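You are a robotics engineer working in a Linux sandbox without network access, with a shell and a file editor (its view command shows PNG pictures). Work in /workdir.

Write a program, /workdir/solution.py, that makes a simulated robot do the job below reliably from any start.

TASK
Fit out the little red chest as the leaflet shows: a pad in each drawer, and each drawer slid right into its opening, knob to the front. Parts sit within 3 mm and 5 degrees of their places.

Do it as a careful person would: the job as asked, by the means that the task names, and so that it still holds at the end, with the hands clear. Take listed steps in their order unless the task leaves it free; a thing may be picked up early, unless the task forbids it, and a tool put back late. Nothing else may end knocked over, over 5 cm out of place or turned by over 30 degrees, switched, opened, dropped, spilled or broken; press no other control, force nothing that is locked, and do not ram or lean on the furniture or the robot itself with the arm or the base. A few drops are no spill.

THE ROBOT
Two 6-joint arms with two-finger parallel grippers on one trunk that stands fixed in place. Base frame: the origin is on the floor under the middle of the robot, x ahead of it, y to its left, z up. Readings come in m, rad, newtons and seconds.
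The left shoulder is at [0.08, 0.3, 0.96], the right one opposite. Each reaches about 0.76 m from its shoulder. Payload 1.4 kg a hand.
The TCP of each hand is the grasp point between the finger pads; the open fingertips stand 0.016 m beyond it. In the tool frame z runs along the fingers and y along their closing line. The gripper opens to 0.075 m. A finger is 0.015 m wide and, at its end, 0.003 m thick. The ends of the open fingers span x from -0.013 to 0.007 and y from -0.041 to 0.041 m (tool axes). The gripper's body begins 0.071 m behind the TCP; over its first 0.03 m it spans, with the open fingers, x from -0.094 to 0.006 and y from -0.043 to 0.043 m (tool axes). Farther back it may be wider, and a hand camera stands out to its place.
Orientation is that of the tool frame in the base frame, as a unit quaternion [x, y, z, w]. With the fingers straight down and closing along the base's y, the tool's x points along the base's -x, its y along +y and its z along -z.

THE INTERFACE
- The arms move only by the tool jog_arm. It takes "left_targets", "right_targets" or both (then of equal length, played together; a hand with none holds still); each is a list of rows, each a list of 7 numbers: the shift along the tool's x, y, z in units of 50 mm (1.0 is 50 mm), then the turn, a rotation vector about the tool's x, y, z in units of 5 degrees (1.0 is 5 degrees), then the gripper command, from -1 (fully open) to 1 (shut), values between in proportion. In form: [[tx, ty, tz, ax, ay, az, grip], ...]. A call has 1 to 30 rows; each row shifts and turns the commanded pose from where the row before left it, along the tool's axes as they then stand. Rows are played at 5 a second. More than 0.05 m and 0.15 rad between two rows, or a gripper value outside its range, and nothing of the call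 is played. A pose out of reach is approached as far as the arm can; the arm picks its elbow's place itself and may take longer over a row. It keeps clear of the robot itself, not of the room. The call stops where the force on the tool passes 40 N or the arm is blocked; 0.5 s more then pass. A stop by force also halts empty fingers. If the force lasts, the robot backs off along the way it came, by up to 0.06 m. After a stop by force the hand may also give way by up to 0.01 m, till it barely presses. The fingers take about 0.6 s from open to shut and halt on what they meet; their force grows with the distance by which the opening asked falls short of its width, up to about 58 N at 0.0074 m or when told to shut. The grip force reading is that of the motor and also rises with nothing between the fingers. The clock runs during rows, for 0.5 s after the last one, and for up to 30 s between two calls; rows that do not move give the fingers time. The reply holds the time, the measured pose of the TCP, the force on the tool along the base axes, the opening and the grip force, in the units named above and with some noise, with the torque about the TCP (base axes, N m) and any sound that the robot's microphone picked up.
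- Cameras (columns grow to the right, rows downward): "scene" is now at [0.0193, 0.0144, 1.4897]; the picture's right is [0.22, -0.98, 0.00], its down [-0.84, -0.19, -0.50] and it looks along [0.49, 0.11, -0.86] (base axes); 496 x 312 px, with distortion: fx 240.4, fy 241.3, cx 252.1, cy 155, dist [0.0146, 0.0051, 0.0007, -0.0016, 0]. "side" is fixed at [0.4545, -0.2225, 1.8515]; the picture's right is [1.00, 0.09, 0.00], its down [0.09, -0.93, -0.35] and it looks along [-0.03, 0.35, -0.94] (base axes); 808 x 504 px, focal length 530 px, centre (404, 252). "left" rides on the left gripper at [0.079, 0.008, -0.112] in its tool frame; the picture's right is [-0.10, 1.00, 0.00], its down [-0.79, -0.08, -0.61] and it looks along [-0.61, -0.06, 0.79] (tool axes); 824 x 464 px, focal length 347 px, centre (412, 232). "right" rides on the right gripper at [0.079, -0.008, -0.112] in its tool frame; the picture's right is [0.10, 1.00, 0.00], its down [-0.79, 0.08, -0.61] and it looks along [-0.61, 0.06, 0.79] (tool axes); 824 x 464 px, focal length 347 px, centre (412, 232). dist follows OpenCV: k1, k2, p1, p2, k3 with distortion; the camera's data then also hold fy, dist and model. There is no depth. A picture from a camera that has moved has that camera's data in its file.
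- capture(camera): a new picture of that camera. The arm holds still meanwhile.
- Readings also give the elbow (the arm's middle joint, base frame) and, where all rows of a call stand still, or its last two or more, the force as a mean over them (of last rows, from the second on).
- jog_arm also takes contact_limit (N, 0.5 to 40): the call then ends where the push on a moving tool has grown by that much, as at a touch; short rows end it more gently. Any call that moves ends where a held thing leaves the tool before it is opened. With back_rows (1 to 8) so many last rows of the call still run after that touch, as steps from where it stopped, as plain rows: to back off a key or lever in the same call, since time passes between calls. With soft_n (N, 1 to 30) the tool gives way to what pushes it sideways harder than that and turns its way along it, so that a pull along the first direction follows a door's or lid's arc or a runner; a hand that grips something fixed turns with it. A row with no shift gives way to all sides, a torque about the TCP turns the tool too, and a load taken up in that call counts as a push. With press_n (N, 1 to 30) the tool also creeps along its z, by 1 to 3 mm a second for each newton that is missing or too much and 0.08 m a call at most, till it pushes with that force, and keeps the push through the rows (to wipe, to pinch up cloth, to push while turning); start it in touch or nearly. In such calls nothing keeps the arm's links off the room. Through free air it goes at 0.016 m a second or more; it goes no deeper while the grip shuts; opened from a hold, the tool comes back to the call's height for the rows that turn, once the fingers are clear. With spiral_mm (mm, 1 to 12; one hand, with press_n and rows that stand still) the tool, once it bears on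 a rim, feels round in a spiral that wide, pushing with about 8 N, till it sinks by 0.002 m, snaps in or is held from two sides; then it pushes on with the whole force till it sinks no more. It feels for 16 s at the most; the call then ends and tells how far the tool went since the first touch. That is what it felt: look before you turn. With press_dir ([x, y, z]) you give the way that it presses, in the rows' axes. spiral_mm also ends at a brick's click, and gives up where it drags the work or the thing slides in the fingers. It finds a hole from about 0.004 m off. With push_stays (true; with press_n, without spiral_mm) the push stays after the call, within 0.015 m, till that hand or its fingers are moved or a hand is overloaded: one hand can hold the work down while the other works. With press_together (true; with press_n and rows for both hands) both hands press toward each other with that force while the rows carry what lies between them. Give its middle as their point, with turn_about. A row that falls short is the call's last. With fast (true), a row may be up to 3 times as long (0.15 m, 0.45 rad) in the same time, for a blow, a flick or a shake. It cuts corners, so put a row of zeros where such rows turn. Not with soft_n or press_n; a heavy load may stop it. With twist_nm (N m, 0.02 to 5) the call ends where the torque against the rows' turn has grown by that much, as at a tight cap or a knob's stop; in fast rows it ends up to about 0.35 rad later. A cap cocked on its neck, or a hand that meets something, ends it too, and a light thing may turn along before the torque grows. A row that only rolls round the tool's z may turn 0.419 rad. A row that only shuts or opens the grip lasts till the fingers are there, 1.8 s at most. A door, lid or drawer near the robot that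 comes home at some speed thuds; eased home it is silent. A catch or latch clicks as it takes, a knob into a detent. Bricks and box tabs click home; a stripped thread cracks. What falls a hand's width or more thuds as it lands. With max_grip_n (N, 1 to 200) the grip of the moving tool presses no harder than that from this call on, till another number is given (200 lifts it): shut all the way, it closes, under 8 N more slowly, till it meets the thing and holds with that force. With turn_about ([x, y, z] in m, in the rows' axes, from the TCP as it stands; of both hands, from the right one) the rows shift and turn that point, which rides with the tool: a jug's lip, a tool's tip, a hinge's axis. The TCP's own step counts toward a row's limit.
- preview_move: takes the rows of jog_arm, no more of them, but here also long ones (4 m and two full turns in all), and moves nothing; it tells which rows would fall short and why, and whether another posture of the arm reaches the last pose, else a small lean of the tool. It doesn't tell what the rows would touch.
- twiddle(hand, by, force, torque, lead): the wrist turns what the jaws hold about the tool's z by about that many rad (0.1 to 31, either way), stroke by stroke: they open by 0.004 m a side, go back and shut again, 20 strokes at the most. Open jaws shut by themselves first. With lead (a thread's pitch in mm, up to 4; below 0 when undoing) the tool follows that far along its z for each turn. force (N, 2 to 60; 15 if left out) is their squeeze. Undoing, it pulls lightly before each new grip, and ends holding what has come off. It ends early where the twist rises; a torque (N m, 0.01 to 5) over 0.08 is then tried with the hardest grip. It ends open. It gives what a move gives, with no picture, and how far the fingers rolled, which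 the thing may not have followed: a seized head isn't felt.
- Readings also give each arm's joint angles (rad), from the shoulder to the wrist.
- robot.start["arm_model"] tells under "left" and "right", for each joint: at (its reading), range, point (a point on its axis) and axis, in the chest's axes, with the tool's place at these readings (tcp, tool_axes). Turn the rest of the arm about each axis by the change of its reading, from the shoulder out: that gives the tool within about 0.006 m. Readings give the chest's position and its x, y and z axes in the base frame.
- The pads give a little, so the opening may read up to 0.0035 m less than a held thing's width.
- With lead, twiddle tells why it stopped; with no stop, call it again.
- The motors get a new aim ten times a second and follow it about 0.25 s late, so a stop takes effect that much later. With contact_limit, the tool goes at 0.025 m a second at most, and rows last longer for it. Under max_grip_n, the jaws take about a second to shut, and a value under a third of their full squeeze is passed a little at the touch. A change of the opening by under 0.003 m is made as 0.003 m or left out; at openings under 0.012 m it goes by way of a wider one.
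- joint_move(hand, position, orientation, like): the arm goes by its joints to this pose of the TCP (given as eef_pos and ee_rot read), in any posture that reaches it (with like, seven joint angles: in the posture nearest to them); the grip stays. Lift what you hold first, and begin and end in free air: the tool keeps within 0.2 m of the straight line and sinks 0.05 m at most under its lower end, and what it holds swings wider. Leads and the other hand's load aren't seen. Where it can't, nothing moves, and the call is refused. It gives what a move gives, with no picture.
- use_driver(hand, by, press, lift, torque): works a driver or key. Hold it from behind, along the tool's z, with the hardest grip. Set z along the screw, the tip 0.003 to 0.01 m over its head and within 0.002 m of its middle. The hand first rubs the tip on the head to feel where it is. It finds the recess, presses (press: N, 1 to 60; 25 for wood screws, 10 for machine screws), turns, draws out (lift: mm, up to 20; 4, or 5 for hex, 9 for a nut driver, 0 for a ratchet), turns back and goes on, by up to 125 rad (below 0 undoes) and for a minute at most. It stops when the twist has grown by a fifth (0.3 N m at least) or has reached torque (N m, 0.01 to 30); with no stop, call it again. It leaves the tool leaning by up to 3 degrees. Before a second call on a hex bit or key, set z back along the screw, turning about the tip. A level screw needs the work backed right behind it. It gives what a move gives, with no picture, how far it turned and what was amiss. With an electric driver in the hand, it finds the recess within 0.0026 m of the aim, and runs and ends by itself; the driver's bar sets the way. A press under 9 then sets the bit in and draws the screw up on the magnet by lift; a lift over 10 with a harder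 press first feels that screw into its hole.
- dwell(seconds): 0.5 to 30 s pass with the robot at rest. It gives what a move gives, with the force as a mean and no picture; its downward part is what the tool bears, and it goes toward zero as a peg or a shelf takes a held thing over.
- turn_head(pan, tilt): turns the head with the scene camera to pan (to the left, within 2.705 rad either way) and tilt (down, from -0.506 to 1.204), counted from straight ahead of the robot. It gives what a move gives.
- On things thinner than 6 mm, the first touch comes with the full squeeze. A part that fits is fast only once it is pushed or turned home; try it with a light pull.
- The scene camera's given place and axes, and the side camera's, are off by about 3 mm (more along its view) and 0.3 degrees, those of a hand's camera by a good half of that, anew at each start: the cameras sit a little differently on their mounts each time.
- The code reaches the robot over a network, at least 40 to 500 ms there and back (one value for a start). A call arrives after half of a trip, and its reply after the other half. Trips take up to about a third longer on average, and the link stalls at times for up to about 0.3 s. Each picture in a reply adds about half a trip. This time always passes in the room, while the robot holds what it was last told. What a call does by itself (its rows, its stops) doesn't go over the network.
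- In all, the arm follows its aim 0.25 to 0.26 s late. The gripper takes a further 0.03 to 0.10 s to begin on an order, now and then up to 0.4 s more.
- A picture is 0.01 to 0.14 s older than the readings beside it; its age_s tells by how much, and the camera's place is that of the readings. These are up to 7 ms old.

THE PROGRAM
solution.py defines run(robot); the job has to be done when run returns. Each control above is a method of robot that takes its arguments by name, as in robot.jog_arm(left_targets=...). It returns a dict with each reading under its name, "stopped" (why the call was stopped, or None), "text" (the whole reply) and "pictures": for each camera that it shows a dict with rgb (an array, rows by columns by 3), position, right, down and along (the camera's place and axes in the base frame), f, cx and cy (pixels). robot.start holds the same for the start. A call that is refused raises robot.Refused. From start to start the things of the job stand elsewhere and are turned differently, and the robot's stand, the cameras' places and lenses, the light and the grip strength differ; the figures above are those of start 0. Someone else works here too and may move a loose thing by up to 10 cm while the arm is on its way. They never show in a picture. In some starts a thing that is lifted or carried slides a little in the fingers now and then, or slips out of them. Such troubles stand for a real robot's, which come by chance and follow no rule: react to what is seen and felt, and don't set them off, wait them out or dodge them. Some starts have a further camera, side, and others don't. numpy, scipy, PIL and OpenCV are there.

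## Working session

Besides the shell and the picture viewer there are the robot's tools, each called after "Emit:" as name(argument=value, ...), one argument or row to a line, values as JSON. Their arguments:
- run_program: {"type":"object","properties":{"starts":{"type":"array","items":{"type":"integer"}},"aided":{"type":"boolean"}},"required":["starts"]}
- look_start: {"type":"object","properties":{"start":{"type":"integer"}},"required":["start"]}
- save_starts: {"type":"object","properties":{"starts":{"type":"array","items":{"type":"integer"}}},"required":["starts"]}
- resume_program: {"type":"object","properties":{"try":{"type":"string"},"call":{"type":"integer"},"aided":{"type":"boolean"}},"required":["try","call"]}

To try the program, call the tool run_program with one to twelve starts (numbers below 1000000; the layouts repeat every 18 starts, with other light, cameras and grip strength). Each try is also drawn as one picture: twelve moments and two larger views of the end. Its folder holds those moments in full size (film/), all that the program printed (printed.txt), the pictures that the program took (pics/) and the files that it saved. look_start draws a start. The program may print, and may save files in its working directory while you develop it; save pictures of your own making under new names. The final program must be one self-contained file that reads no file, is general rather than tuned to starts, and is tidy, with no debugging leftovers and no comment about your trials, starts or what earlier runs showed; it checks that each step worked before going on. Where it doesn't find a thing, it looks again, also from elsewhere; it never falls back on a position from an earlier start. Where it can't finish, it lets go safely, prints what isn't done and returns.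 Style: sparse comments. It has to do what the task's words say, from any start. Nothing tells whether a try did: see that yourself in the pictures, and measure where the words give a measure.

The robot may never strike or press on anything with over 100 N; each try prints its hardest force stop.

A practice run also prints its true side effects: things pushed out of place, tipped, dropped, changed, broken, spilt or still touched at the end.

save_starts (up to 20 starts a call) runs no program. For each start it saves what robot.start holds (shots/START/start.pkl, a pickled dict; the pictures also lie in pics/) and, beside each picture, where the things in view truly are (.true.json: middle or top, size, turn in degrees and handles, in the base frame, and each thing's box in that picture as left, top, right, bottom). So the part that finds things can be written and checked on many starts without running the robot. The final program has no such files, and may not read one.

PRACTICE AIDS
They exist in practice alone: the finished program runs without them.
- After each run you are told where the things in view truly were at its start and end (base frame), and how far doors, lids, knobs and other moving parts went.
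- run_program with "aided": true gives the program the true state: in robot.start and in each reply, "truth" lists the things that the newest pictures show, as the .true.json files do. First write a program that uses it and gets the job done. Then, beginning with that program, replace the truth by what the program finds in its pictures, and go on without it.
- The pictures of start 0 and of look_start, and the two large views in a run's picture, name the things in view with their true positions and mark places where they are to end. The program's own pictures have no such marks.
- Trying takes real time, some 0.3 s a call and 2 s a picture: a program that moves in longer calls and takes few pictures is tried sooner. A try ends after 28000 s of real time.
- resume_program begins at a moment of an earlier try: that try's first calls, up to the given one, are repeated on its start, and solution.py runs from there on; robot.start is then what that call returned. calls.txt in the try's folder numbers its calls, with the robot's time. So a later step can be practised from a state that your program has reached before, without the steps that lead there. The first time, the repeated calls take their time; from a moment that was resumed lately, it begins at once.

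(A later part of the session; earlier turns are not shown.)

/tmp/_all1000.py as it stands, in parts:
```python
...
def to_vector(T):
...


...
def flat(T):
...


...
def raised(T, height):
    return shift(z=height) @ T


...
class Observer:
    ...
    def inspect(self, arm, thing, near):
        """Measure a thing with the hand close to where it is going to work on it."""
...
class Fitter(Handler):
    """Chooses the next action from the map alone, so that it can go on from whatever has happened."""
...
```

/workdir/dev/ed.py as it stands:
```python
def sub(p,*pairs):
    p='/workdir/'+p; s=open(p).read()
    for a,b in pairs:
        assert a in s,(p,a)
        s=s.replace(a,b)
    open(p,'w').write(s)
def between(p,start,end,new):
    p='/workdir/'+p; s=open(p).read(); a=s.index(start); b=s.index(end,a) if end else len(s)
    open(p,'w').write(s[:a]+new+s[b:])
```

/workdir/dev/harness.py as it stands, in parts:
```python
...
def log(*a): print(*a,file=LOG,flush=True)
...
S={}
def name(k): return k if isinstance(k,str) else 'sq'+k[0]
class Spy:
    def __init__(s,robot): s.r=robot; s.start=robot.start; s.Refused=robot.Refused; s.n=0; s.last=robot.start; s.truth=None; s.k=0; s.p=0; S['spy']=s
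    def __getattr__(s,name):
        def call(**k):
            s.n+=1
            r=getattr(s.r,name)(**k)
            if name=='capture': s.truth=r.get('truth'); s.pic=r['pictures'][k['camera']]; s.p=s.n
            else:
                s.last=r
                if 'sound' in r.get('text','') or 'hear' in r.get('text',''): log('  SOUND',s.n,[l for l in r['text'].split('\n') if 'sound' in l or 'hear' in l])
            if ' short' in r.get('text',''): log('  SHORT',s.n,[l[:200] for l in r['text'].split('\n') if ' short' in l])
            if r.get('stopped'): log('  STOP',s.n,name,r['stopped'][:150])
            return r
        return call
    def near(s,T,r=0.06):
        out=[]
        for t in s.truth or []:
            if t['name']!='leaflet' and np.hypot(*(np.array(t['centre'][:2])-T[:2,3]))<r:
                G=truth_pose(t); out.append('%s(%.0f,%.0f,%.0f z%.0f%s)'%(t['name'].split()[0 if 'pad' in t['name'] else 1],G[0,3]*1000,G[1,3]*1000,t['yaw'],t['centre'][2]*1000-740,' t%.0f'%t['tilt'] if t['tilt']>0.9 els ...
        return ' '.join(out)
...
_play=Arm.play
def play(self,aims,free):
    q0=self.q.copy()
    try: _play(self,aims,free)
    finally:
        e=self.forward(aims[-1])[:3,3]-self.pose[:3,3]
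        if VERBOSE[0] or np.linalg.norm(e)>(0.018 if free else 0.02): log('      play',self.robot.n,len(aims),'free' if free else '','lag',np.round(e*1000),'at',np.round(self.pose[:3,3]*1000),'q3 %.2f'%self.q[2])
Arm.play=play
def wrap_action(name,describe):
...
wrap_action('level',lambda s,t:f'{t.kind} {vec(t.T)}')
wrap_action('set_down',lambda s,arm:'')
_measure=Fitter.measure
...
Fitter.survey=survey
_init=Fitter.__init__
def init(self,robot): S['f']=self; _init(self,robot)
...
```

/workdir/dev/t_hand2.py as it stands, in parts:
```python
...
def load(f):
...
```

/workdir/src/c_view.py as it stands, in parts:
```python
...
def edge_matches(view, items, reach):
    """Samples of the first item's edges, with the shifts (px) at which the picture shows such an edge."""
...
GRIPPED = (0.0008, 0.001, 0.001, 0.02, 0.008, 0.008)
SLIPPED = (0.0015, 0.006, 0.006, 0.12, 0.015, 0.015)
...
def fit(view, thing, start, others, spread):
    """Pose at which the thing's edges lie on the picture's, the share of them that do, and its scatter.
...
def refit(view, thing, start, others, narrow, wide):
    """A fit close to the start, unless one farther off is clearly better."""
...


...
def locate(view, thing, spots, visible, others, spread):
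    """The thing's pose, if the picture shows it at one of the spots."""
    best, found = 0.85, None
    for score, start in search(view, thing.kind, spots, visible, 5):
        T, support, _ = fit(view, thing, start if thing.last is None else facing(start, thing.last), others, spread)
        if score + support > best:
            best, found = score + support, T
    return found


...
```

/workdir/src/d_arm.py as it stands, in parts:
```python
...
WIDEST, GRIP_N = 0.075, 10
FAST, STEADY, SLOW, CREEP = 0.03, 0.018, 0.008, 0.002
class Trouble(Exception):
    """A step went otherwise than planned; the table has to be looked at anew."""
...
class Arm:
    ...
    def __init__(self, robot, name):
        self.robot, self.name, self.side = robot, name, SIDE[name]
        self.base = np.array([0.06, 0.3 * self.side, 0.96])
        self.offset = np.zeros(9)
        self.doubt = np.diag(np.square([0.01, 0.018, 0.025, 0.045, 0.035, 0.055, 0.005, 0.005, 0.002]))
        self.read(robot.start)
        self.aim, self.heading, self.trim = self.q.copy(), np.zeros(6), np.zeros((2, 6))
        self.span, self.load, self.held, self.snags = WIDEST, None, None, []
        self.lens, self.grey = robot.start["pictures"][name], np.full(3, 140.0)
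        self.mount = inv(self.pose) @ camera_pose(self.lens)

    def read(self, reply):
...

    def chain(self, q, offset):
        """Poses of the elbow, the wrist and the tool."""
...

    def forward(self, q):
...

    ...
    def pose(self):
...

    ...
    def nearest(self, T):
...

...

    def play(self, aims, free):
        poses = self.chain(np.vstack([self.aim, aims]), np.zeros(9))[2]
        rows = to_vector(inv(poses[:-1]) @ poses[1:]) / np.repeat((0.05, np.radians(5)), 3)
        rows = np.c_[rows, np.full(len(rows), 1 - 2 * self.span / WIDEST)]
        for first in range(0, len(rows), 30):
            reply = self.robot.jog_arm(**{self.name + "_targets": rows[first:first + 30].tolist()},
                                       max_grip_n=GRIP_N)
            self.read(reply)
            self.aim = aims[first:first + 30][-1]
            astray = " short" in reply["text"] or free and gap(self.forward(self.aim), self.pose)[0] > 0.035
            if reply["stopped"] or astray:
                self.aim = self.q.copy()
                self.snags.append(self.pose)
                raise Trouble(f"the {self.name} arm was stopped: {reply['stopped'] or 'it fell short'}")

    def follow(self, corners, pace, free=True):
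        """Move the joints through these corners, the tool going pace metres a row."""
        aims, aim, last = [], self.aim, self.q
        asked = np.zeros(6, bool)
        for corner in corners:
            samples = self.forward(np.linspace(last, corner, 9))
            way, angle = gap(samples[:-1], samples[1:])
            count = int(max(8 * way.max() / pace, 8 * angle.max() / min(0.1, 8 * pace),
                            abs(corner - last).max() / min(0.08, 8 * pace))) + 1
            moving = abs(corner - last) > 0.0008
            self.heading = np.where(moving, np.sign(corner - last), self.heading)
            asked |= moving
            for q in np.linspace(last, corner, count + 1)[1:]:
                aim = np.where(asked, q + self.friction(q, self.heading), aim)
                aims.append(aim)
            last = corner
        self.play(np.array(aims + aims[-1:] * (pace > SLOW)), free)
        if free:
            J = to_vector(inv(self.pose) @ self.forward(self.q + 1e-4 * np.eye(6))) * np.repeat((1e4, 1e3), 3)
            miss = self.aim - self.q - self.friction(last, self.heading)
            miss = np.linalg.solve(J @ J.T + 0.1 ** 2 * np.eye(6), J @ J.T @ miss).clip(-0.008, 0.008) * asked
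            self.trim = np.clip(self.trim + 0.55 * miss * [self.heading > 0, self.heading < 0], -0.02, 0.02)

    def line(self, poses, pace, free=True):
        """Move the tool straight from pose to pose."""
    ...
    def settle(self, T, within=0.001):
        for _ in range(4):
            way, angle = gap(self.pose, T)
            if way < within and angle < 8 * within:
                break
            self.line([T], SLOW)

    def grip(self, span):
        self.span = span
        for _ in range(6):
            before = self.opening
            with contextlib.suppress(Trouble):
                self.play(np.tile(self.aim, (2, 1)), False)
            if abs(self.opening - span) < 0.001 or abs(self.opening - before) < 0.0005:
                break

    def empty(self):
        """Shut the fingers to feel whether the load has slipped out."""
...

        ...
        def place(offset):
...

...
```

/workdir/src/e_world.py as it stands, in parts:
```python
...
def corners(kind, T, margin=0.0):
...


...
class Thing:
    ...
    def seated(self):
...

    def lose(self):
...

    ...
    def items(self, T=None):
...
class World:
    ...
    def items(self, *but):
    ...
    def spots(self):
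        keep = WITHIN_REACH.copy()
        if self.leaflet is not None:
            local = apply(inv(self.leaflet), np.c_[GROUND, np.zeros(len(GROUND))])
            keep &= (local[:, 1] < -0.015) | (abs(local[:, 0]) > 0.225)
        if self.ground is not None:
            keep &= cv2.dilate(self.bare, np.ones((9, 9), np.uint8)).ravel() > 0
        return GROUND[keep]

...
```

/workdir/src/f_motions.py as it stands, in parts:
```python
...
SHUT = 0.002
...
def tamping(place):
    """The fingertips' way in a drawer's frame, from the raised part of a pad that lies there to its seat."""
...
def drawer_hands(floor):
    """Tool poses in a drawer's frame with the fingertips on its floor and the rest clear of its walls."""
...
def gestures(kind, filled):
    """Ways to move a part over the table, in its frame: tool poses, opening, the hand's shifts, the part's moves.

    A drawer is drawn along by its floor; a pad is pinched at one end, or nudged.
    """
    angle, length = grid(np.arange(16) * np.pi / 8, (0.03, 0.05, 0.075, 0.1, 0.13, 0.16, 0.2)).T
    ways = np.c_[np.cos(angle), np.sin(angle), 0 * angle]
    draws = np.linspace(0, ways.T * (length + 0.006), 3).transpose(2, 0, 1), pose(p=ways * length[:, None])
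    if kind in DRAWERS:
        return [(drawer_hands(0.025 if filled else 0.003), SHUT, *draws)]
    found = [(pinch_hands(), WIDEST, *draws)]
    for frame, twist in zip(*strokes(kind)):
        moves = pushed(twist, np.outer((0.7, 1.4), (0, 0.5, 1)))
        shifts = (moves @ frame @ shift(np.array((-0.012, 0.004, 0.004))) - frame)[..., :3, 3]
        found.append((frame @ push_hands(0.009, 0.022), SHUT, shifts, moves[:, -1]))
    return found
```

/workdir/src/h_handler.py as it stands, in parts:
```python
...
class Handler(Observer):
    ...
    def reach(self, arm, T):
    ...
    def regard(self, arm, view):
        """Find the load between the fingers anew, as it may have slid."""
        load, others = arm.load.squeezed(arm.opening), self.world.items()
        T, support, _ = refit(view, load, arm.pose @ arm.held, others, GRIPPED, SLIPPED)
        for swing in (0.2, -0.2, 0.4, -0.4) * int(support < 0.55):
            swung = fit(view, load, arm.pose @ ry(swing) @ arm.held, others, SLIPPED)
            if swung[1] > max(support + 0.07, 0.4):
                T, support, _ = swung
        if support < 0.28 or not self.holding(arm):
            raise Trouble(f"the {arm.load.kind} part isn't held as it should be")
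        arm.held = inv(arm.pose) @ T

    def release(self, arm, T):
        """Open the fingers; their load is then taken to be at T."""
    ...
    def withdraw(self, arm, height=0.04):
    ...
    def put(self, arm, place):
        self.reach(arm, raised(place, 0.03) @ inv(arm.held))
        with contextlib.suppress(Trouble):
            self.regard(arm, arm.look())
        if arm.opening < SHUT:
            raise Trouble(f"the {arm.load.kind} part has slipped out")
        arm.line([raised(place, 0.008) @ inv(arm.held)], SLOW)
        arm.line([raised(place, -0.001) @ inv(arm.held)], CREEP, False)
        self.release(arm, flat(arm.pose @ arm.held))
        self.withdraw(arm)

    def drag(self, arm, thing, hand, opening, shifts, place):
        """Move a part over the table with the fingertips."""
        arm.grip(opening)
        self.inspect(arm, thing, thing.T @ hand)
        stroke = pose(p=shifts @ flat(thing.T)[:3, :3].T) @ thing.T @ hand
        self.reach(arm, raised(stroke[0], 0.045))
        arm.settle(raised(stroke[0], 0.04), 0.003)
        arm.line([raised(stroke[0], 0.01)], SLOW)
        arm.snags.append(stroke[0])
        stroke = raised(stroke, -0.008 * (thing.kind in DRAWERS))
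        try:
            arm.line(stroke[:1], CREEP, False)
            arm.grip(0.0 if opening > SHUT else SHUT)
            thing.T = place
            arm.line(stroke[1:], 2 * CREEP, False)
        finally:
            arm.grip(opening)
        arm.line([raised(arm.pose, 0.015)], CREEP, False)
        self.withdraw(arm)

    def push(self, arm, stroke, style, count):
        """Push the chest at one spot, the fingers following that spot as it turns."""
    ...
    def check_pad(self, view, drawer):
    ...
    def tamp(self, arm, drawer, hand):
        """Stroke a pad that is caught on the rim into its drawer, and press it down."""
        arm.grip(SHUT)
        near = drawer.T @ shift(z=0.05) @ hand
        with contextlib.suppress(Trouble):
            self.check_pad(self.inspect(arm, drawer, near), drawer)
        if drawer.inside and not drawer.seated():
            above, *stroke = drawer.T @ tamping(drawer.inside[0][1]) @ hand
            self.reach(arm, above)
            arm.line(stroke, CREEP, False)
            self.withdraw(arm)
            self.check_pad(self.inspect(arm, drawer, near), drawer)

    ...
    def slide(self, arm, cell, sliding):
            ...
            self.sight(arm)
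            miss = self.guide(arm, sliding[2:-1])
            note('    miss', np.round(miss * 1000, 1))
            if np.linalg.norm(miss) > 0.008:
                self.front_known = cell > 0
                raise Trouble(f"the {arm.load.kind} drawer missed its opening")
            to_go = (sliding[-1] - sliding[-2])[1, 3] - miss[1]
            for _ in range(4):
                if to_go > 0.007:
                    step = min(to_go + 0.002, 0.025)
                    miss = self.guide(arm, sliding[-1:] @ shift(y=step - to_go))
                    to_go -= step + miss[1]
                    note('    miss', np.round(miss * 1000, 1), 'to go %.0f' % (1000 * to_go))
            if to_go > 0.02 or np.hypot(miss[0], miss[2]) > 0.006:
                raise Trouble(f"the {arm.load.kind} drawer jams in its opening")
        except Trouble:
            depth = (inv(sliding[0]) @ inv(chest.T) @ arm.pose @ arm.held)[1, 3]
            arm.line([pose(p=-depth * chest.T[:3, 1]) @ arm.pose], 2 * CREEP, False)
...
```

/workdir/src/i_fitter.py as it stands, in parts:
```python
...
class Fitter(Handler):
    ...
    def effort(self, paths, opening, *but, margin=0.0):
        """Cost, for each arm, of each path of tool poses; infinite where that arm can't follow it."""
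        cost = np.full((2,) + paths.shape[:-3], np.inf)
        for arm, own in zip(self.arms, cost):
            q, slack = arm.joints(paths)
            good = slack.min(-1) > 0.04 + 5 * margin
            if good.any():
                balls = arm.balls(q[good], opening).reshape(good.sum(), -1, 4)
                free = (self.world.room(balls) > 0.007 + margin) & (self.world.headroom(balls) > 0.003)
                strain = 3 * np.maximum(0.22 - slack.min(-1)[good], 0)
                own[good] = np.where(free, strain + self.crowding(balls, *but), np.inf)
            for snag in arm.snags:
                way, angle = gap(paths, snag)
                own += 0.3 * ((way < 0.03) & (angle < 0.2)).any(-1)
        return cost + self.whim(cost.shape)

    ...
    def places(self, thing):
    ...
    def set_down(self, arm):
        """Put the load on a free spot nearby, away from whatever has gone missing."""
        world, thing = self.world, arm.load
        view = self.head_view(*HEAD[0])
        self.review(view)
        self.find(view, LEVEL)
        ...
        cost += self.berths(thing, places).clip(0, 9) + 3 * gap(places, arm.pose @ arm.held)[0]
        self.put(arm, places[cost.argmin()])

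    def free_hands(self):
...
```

```bash
cd /workdir/dev; python3 - <<'E'
from ed import *
between('src/d_arm.py','    def play(self, aims, free):','    def follow(self','''    def play(self, aims, moving=True):
        """Send the arm after these joint aims, one a row."""
        way, angle = gap(self.forward(self.aim), self.forward(aims[0]))
        aims = np.vstack([np.linspace(self.aim, aims[0], int(max(way / 0.04, angle / 0.13)) + 2)[1:], aims[1:]])
        poses = self.chain(np.vstack([self.aim, aims]), np.zeros(9))[2]
        rows = to_vector(inv(poses[:-1]) @ poses[1:]) / np.repeat((0.05, np.radians(5)), 3)
        rows = np.c_[rows, np.full(len(rows), 1 - 2 * self.span / WIDEST)]
        for first in range(0, len(rows), 30):
            reply = self.robot.jog_arm(**{self.name + "_targets": rows[first:first + 30].tolist()},
                                       max_grip_n=GRIP_N)
            self.read(reply)
            self.aim = aims[first:first + 30][-1]
            if moving:
                self.lags = (self.lags + 1) * (gap(self.forward(self.aim), self.pose)[0] > 0.035)
            halted = reply["stopped"] or " short" in reply["text"]
            if halted or self.lags > 1:
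                self.aim = self.q.copy()
            if moving and (halted or self.lags):
                self.snags.append(self.pose)
                raise Trouble(f"the {self.name} arm was stopped: {reply['stopped'] or 'it fell short'}")

''')
sub('src/d_arm.py',
("self.span, self.load, self.held, self.snags = WIDEST, None, None, []","self.span, self.load, self.held, self.snags, self.lags = WIDEST, None, None, [], 0"),
("self.play(np.array(aims + aims[-1:] * (pace > SLOW)), free)","self.play(np.array(aims + aims[-1:] * (pace > SLOW)))"),
("""            with contextlib.suppress(Trouble):
                self.play(np.tile(self.aim, (2, 1)), False)
""","""            self.play(np.tile(self.aim, (2, 1)), False)
"""),
("""            self.line([T], SLOW)

""","""            self.line([T], SLOW)
            if gap(self.pose, T)[0] > 0.013:
                raise Trouble(f"the {self.name} hand has met something")

"""),
("            if halted or self.lags > 1:","            if halted or moving and self.lags > 1:"))
sub('src/h_handler.py',
("""        T, support, _ = refit(view, load, arm.pose @ arm.held, others, GRIPPED, SLIPPED)
        for swing in (0.2, -0.2, 0.4, -0.4) * int(support < 0.55):
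            swung = fit(view, load, arm.pose @ ry(swing) @ arm.held, others, SLIPPED)
            if swung[1] > max(support + 0.07, 0.4):
                T, support, _ = swung
""","""        fits = [refit(view, load, arm.pose @ arm.held, others, GRIPPED, SLIPPED)]
        if fits[0][1] < 0.33:
            fits += [fit(view, load, arm.pose @ ry(swing) @ arm.held, others, SLIPPED) for swing in (0.2, -0.2)]
        T, support, _ = max(fits, key=lambda f: f[1] * len(edge_matches(view, load.items(f[0]) + others, 3)[0]))
"""),
("        stroke = raised(stroke, -0.008 * (thing.kind in DRAWERS))\n","        stroke = raised(stroke, -0.008 * bool(thing.inside))\n"),
("""        arm.line([raised(arm.pose, 0.015)], CREEP, False)
        self.withdraw(arm)

    def push""","""        back = (stroke[0] - stroke[-1])[:3, 3]
        arm.line([pose(p=0.015 * UP + 0.005 * back / np.linalg.norm(back)) @ arm.pose], CREEP, False)
        self.withdraw(arm)

    def push"""),
("""        with contextlib.suppress(Trouble):
            self.check_pad(self.inspect(arm, drawer, near), drawer)
        if drawer.inside and not drawer.seated():
            above, *stroke = drawer.T @ tamping(drawer.inside[0][1]) @ hand
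            self.reach(arm, above)
            arm.line(stroke, CREEP, False)
            self.withdraw(arm)
            self.check_pad(self.inspect(arm, drawer, near), drawer)
""","""        self.inspect(arm, drawer, near)
        above, *stroke = drawer.T @ tamping(drawer.inside[0][1]) @ hand
        self.reach(arm, above)
        arm.line(stroke, CREEP, False)
        self.withdraw(arm)
        self.check_pad(self.inspect(arm, drawer, near), drawer)
"""),
("                if to_go > 0.007:\n","                if to_go > 0.007 and np.hypot(miss[0], miss[2]) < 0.008:\n"),
("""    def drag(self, arm""","""    def let_go(self, arm):
        """Lower the load where it is, for want of a way to a better place."""
        thing, T = arm.load, arm.pose @ arm.held
        with contextlib.suppress(Trouble):
            arm.follow([arm.nearest(raised(arm.pose, TABLE - corners(thing.kind, T)[:, 2].min()))], CREEP, False)
        self.release(arm, flat(T))
        thing.lose()
        self.withdraw(arm)

    def drag(self, arm"""))
sub('src/f_motions.py',
("""    draws = np.linspace(0, ways.T * (length + 0.006), 3).transpose(2, 0, 1), pose(p=ways * length[:, None])
    if kind in DRAWERS:
        return [(drawer_hands(0.025 if filled else 0.003), SHUT, *draws)]
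""","""    slack = 1 / (abs(ways[:, :2]) / (0.012, 0.025)).max(1) if kind in DRAWERS and not filled else 0.0
    draws = np.linspace(0, ways.T * (length + slack + 0.006), 3).transpose(2, 0, 1), pose(p=ways * length[:, None])
    if kind in DRAWERS:
        return [(drawer_hands(0.025 if filled else 0.005), SHUT, *draws)]
"""))
sub('src/i_fitter.py',
("own += 0.3 * ((way","own += 0.7 * ((way"),
("""        self.put(arm, places[cost.argmin()])
""","""        for i in np.argsort(cost)[:3]:
            if cost[i] < np.inf and arm.load and not arm.empty():
                with contextlib.suppress(Trouble):
                    self.put(arm, places[i])
        if arm.load:
            self.let_go(arm)
"""))
sub('src/e_world.py',("keep &= cv2.dilate(self.bare, np.ones((9, 9), np.uint8)).ravel() > 0","keep &= self.bare.ravel() > 0"))
sub('src/c_view.py',("        if score + support > best:","        if score + support > best and support > 0.3 * (thing.kind == \"cream\"):"))
sub('dev/harness.py',("""def play(self,aims,free):
    q0=self.q.copy()
    try: _play(self,aims,free)""","""def play(self,aims,free=True):
    q0=self.q.copy()
    try: _play(self,aims,free)"""),("(0.018 if free else 0.02): log('      play',self.robot.n,len(aims),'free' if free else '',","0.018: log('      play',self.robot.n,len(aims),"),
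("wrap_action('set_down'","wrap_action('let_go',lambda s,arm:'')\nwrap_action('set_down'"))
E
cat plans.sh; sed -n 1,200p t_plan.py | head -80
```

```text
export OMP_NUM_THREADS=1
(for s in "$@"; do python t_plan.py s$s 0 1 2 3 4 5 6 7 8; done > /tmp/p0.txt 2>&1 & for s in "$@"; do python t_plan.py s$s 9 10 11 12 13 14 15 16 17; done > /tmp/p1.txt 2>&1; wait)
cat /tmp/p0.txt /tmp/p1.txt > /tmp/plans.txt; grep -c OK /tmp/plans.txt; grep -v ' OK' /tmp/plans.txt; awk '{printf "%s:%s ",$1,$4}' /tmp/plans.txt
# offline test of the planner: true layouts, actions succeed as planned (pushes with noise)
from lib import *
import lib
K=pickle.load(open('kinds.pkl','rb'))
class Rob:
    def __init__(s,n):
        s.start=pickle.load(open(f'../shots/{n}/start.pkl','rb')); s.pic=pickle.load(open(glob.glob(f'../runs/00[67]_start{n}/shot01.pkl')[0],'rb'))['pic']
    def turn_head(s,**k): pass
    def capture(s,camera): return {'pictures':{'scene':s.pic}}
def xy(T): return '(%d,%d,%d)'%(T[0,3]*100,T[1,3]*100,np.degrees(yaw_of(T)))
class Dry(Fitter):
    def say(s,t): s.acts.append(t); s.frames.append([(t.kind,t.T.copy()) for t in s.world.things()])
    def pick(s,arm,thing,grasp): arm.load,arm.held=thing,inv(grasp); thing.lose()
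    def put(s,arm,place): t=arm.load; t.T=place; arm.load=None; s.say(f'{arm.name[0]}:{t.kind}>{xy(place)}')
    def drag(s,arm,t,hand,o,sh,place): t.T=place@rz(s.rng.normal()*0.1); s.say(f'{arm.name[0]}:{"TUG" if o>SHUT else "DRAG"} {t.kind}>{xy(place)}')
    def push(s,arm,stroke,hand,count):
        c=s.world.chest; c.T=c.T@pushed(PUSH_TWISTS[stroke]*(1+s.rng.normal(size=3)*0.15),float(count)); s.say(f'{arm.name[0]}:PUSH{stroke}{"H" if HOOKED[hand] else ""}x{count}>{xy(c.T)}')
    def fill(s,arm,d,f): d.inside=[(arm.load.kind,SEATED)]; s.world.parts.remove(arm.load); arm.load=None; s.say(arm.name[0]+':fill')
    def slide(s,arm,cell,sl): arm.load=None; s.world.set_in(cell,0.038); s.say(arm.name[0]+':slide')
    def poke(s,arm,cell,style): s.world.set_in(cell,0.0)
def dry(n,seed=0,jolt=False):
    f=Dry(Rob(n)); f.acts=[]; f.frames=[]; f.rng=np.random.default_rng(seed); w=f.world; f.survey(); f.front_known=True
    for t in w.things():
        k,G=min([x for x in K[n] if x[0]==t.kind],key=lambda x:gap(x[1],t.T)[0]); t.T=facing(t.T,G)
    if jolt:
        for _ in range(200):
            t=w.chest if f.rng.random()<0.5 else w.parts[f.rng.integers(8)]; a=f.rng.uniform(0,6.28); T=shift(0.085*np.cos(a),0.085*np.sin(a))@t.T
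            b=placed(T,outline(t.kind))
            if w.clearance(b,t)>0.012 and w.footing(t.kind,T[None])[0]>0.005: t.T=T; f.acts.append(f'[{t.kind} jolted {xy(T)}]'); break
    t0=time.time(); ok=False; err=0
    for i in range(45):
        try:
            if not f.advance(): ok=True; break
        except Trouble as e:
            f.acts.append(f'!{e}'); err+=1
            if err>2: break
    print(n,'OK' if ok else 'FAIL','%.0fs'%(time.time()-t0),len(f.acts),' '.join(f.acts),flush=True)
    return f
if __name__=='__main__':
    a=sys.argv[1:]; seed=0
    if a and a[0].startswith('s'): seed=int(a.pop(0)[1:])
    for n in map(int,a) if a else range(18): dry(n,seed*100+n,seed>0)  File "<stdin>", line 75
    ("""    def drag(self, arm""","""    def let_go(self, arm):
                                  ^^^^^^^^^^^^^^^^^^^^^^^^^^^^^
SyntaxError: invalid syntax. Perhaps you forgot a comma?
```

```bash
cd /workdir/dev; python3 - <<'E'
from ed import *
between('src/d_arm.py','    def play(self, aims, free):','    def follow(self','''    def play(self, aims, moving=True):
        """Send the arm after these joint aims, one a row."""
        way, angle = gap(self.forward(self.aim), self.forward(aims[0]))
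        aims = np.vstack([np.linspace(self.aim, aims[0], int(max(way / 0.04, angle / 0.13)) + 2)[1:], aims[1:]])
        poses = self.chain(np.vstack([self.aim, aims]), np.zeros(9))[2]
        rows = to_vector(inv(poses[:-1]) @ poses[1:]) / np.repeat((0.05, np.radians(5)), 3)
        rows = np.c_[rows, np.full(len(rows), 1 - 2 * self.span / WIDEST)]
        for first in range(0, len(rows), 30):
            reply = self.robot.jog_arm(**{self.name + "_targets": rows[first:first + 30].tolist()},
                                       max_grip_n=GRIP_N)
            self.read(reply)
            self.aim = aims[first:first + 30][-1]
            if moving:
                self.lags = (self.lags + 1) * (gap(self.forward(self.aim), self.pose)[0] > 0.035)
            halted = reply["stopped"] or " short" in reply["text"]
            if halted or moving and self.lags > 1:
                self.aim = self.q.copy()
            if moving and (halted or self.lags):
                self.snags.append(self.pose)
                raise Trouble(f"the {self.name} arm was stopped: {reply['stopped'] or 'it fell short'}")

''')
sub('src/d_arm.py',
("self.span, self.load, self.held, self.snags = WIDEST, None, None, []","self.span, self.load, self.held, self.snags, self.lags = WIDEST, None, None, [], 0"),
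("self.play(np.array(aims + aims[-1:] * (pace > SLOW)), free)","self.play(np.array(aims + aims[-1:] * (pace > SLOW)))"),
("""            with contextlib.suppress(Trouble):
                self.play(np.tile(self.aim, (2, 1)), False)
""","""            self.play(np.tile(self.aim, (2, 1)), moving=False)
"""),
("""            self.line([T], SLOW)

""","""            self.line([T], SLOW)
            if gap(self.pose, T)[0] > 0.013:
                raise Trouble(f"the {self.name} hand has met something")

"""))
sub('src/h_handler.py',
("""        T, support, _ = refit(view, load, arm.pose @ arm.held, others, GRIPPED, SLIPPED)
        for swing in (0.2, -0.2, 0.4, -0.4) * int(support < 0.55):
            swung = fit(view, load, arm.pose @ ry(swing) @ arm.held, others, SLIPPED)
            if swung[1] > max(support + 0.07, 0.4):
                T, support, _ = swung
""","""        fits = [refit(view, load, arm.pose @ arm.held, others, GRIPPED, SLIPPED)]
        if fits[0][1] < 0.33:
            fits += [fit(view, load, arm.pose @ ry(swing) @ arm.held, others, SLIPPED) for swing in (0.2, -0.2)]
        T, support, _ = max(fits, key=lambda f: f[1] * len(edge_matches(view, load.items(f[0]) + others, 3)[0]))
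"""),
("        stroke = raised(stroke, -0.008 * (thing.kind in DRAWERS))\n","        stroke = raised(stroke, -0.008 * bool(thing.inside))\n"),
("""        arm.line([raised(arm.pose, 0.015)], CREEP, False)
        self.withdraw(arm)

    def push""","""        back = (stroke[0] - stroke[-1])[:3, 3]
        arm.line([pose(p=0.015 * UP + 0.005 * back / np.linalg.norm(back)) @ arm.pose], CREEP, False)
        self.withdraw(arm)

    def push"""),
("""        with contextlib.suppress(Trouble):
            self.check_pad(self.inspect(arm, drawer, near), drawer)
        if drawer.inside and not drawer.seated():
            above, *stroke = drawer.T @ tamping(drawer.inside[0][1]) @ hand
            self.reach(arm, above)
            arm.line(stroke, CREEP, False)
            self.withdraw(arm)
            self.check_pad(self.inspect(arm, drawer, near), drawer)
""","""        self.inspect(arm, drawer, near)
        above, *stroke = drawer.T @ tamping(drawer.inside[0][1]) @ hand
        self.reach(arm, above)
        arm.line(stroke, CREEP, False)
        self.withdraw(arm)
        self.check_pad(self.inspect(arm, drawer, near), drawer)
"""),
("                if to_go > 0.007:\n","                if to_go > 0.007 and np.hypot(miss[0], miss[2]) < 0.008:\n"),
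("""    def drag(self, arm""",'''    def let_go(self, arm):
        """Lower the load where it is, for want of a way to a better place."""
        thing, T = arm.load, arm.pose @ arm.held
        with contextlib.suppress(Trouble):
            arm.follow([arm.nearest(raised(arm.pose, TABLE - corners(thing.kind, T)[:, 2].min()))], CREEP, False)
        self.release(arm, flat(T))
        thing.lose()
        self.withdraw(arm)

    def drag(self, arm'''))
sub('src/f_motions.py',
("""    draws = np.linspace(0, ways.T * (length + 0.006), 3).transpose(2, 0, 1), pose(p=ways * length[:, None])
    if kind in DRAWERS:
        return [(drawer_hands(0.025 if filled else 0.003), SHUT, *draws)]
""","""    slack = 1 / (abs(ways[:, :2]) / (0.012, 0.025)).max(1) if kind in DRAWERS and not filled else 0.0
    draws = np.linspace(0, ways.T * (length + slack + 0.006), 3).transpose(2, 0, 1), pose(p=ways * length[:, None])
    if kind in DRAWERS:
        return [(drawer_hands(0.025 if filled else 0.005), SHUT, *draws)]
"""))
sub('src/i_fitter.py',
("own += 0.3 * ((way","own += 0.7 * ((way"),
("""        self.put(arm, places[cost.argmin()])
""","""        for i in np.argsort(cost)[:3]:
            if cost[i] < np.inf and arm.load and not arm.empty():
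                with contextlib.suppress(Trouble):
                    self.put(arm, places[i])
        if arm.load:
            self.let_go(arm)
"""))
sub('src/e_world.py',("keep &= cv2.dilate(self.bare, np.ones((9, 9), np.uint8)).ravel() > 0","keep &= self.bare.ravel() > 0"))
sub('src/c_view.py',("        if score + support > best:","        if score + support > best and support > 0.3 * (thing.kind == \"cream\"):"))
sub('dev/harness.py',("""def play(self,aims,free):
    q0=self.q.copy()
    try: _play(self,aims,free)""","""def play(self,aims,moving=True):
    q0=self.q.copy()
    try: _play(self,aims,moving)"""),("(0.018 if free else 0.02): log('      play',self.robot.n,len(aims),'free' if free else '',","0.018: log('      play',self.robot.n,len(aims),"),
("wrap_action('set_down'","wrap_action('let_go',lambda s,arm:'')\nwrap_action('set_down'"))
E
timeout 570 bash plans.sh 0
```

```text
18
0:24 1:16 2:11 3:19 4:18 5:21 6:15 7:15 8:14 9:13 10:16 11:11 12:17 13:10 14:11 15:13 16:13 17:17 
```

```bash
cd /workdir/dev; python3 - <<'E'
from ed import *
sub('dev/harness.py',("""            s.n+=1
            r=getattr(s.r,name)(**k)
""","""            s.n+=1
            arm=S['f'].busy if 'f' in S and hasattr(S['f'],'busy') else None
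            if name=='jog_arm' and s.drops and arm and arm.load and S.get('travel') and len(k.get(arm.name+'_targets',[]))>3 and s.rng.random()<0.17:
                s.drops-=1; key=arm.name+'_targets'; rows=k[key][:int(s.rng.integers(1,len(k[key])))]
                s.r.jog_arm(**{key:rows},max_grip_n=10); s.r.jog_arm(**{key:[[0]*6+[-0.75]]*2}); r=s.r.jog_arm(**{key:[[0]*6+[1]]*2},max_grip_n=10)
                r=dict(r,stopped='injected drop')
            else: r=getattr(s.r,name)(**k)
"""),
("s.k=0; s.p=0; S['spy']=s","s.k=0; s.p=0; S['spy']=s; s.rng=np.random.default_rng(); s.drops=injected(robot)"),
("class Spy:","""def injected(robot):
    import json
    c=[t['centre'] for t in robot.start.get('truth') or [] if 'chest' in t['name']]; plan=json.load(open('/workdir/dev/inject.json'))
    log('cwd',os.getcwd(),c)
    return sum(n for x,y,n in plan if c and np.hypot(c[0][0]-x,c[0][1]-y)<0.004)
class Spy:"""),
("_init=Fitter.__init__","""_travel=Fitter.travel
def travel(self,*a):
    S['travel']=True
    try: _travel(self,*a)
    finally: S['travel']=False
Fitter.travel=travel
_init=Fitter.__init__"""))
E
echo '[[0.528,0.085,3],[0.543,-0.002,3],[0.532,0.065,3],[0.515,-0.066,3]]' > inject.json; python3 -c "import harness"
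```

```text
(no output)
```

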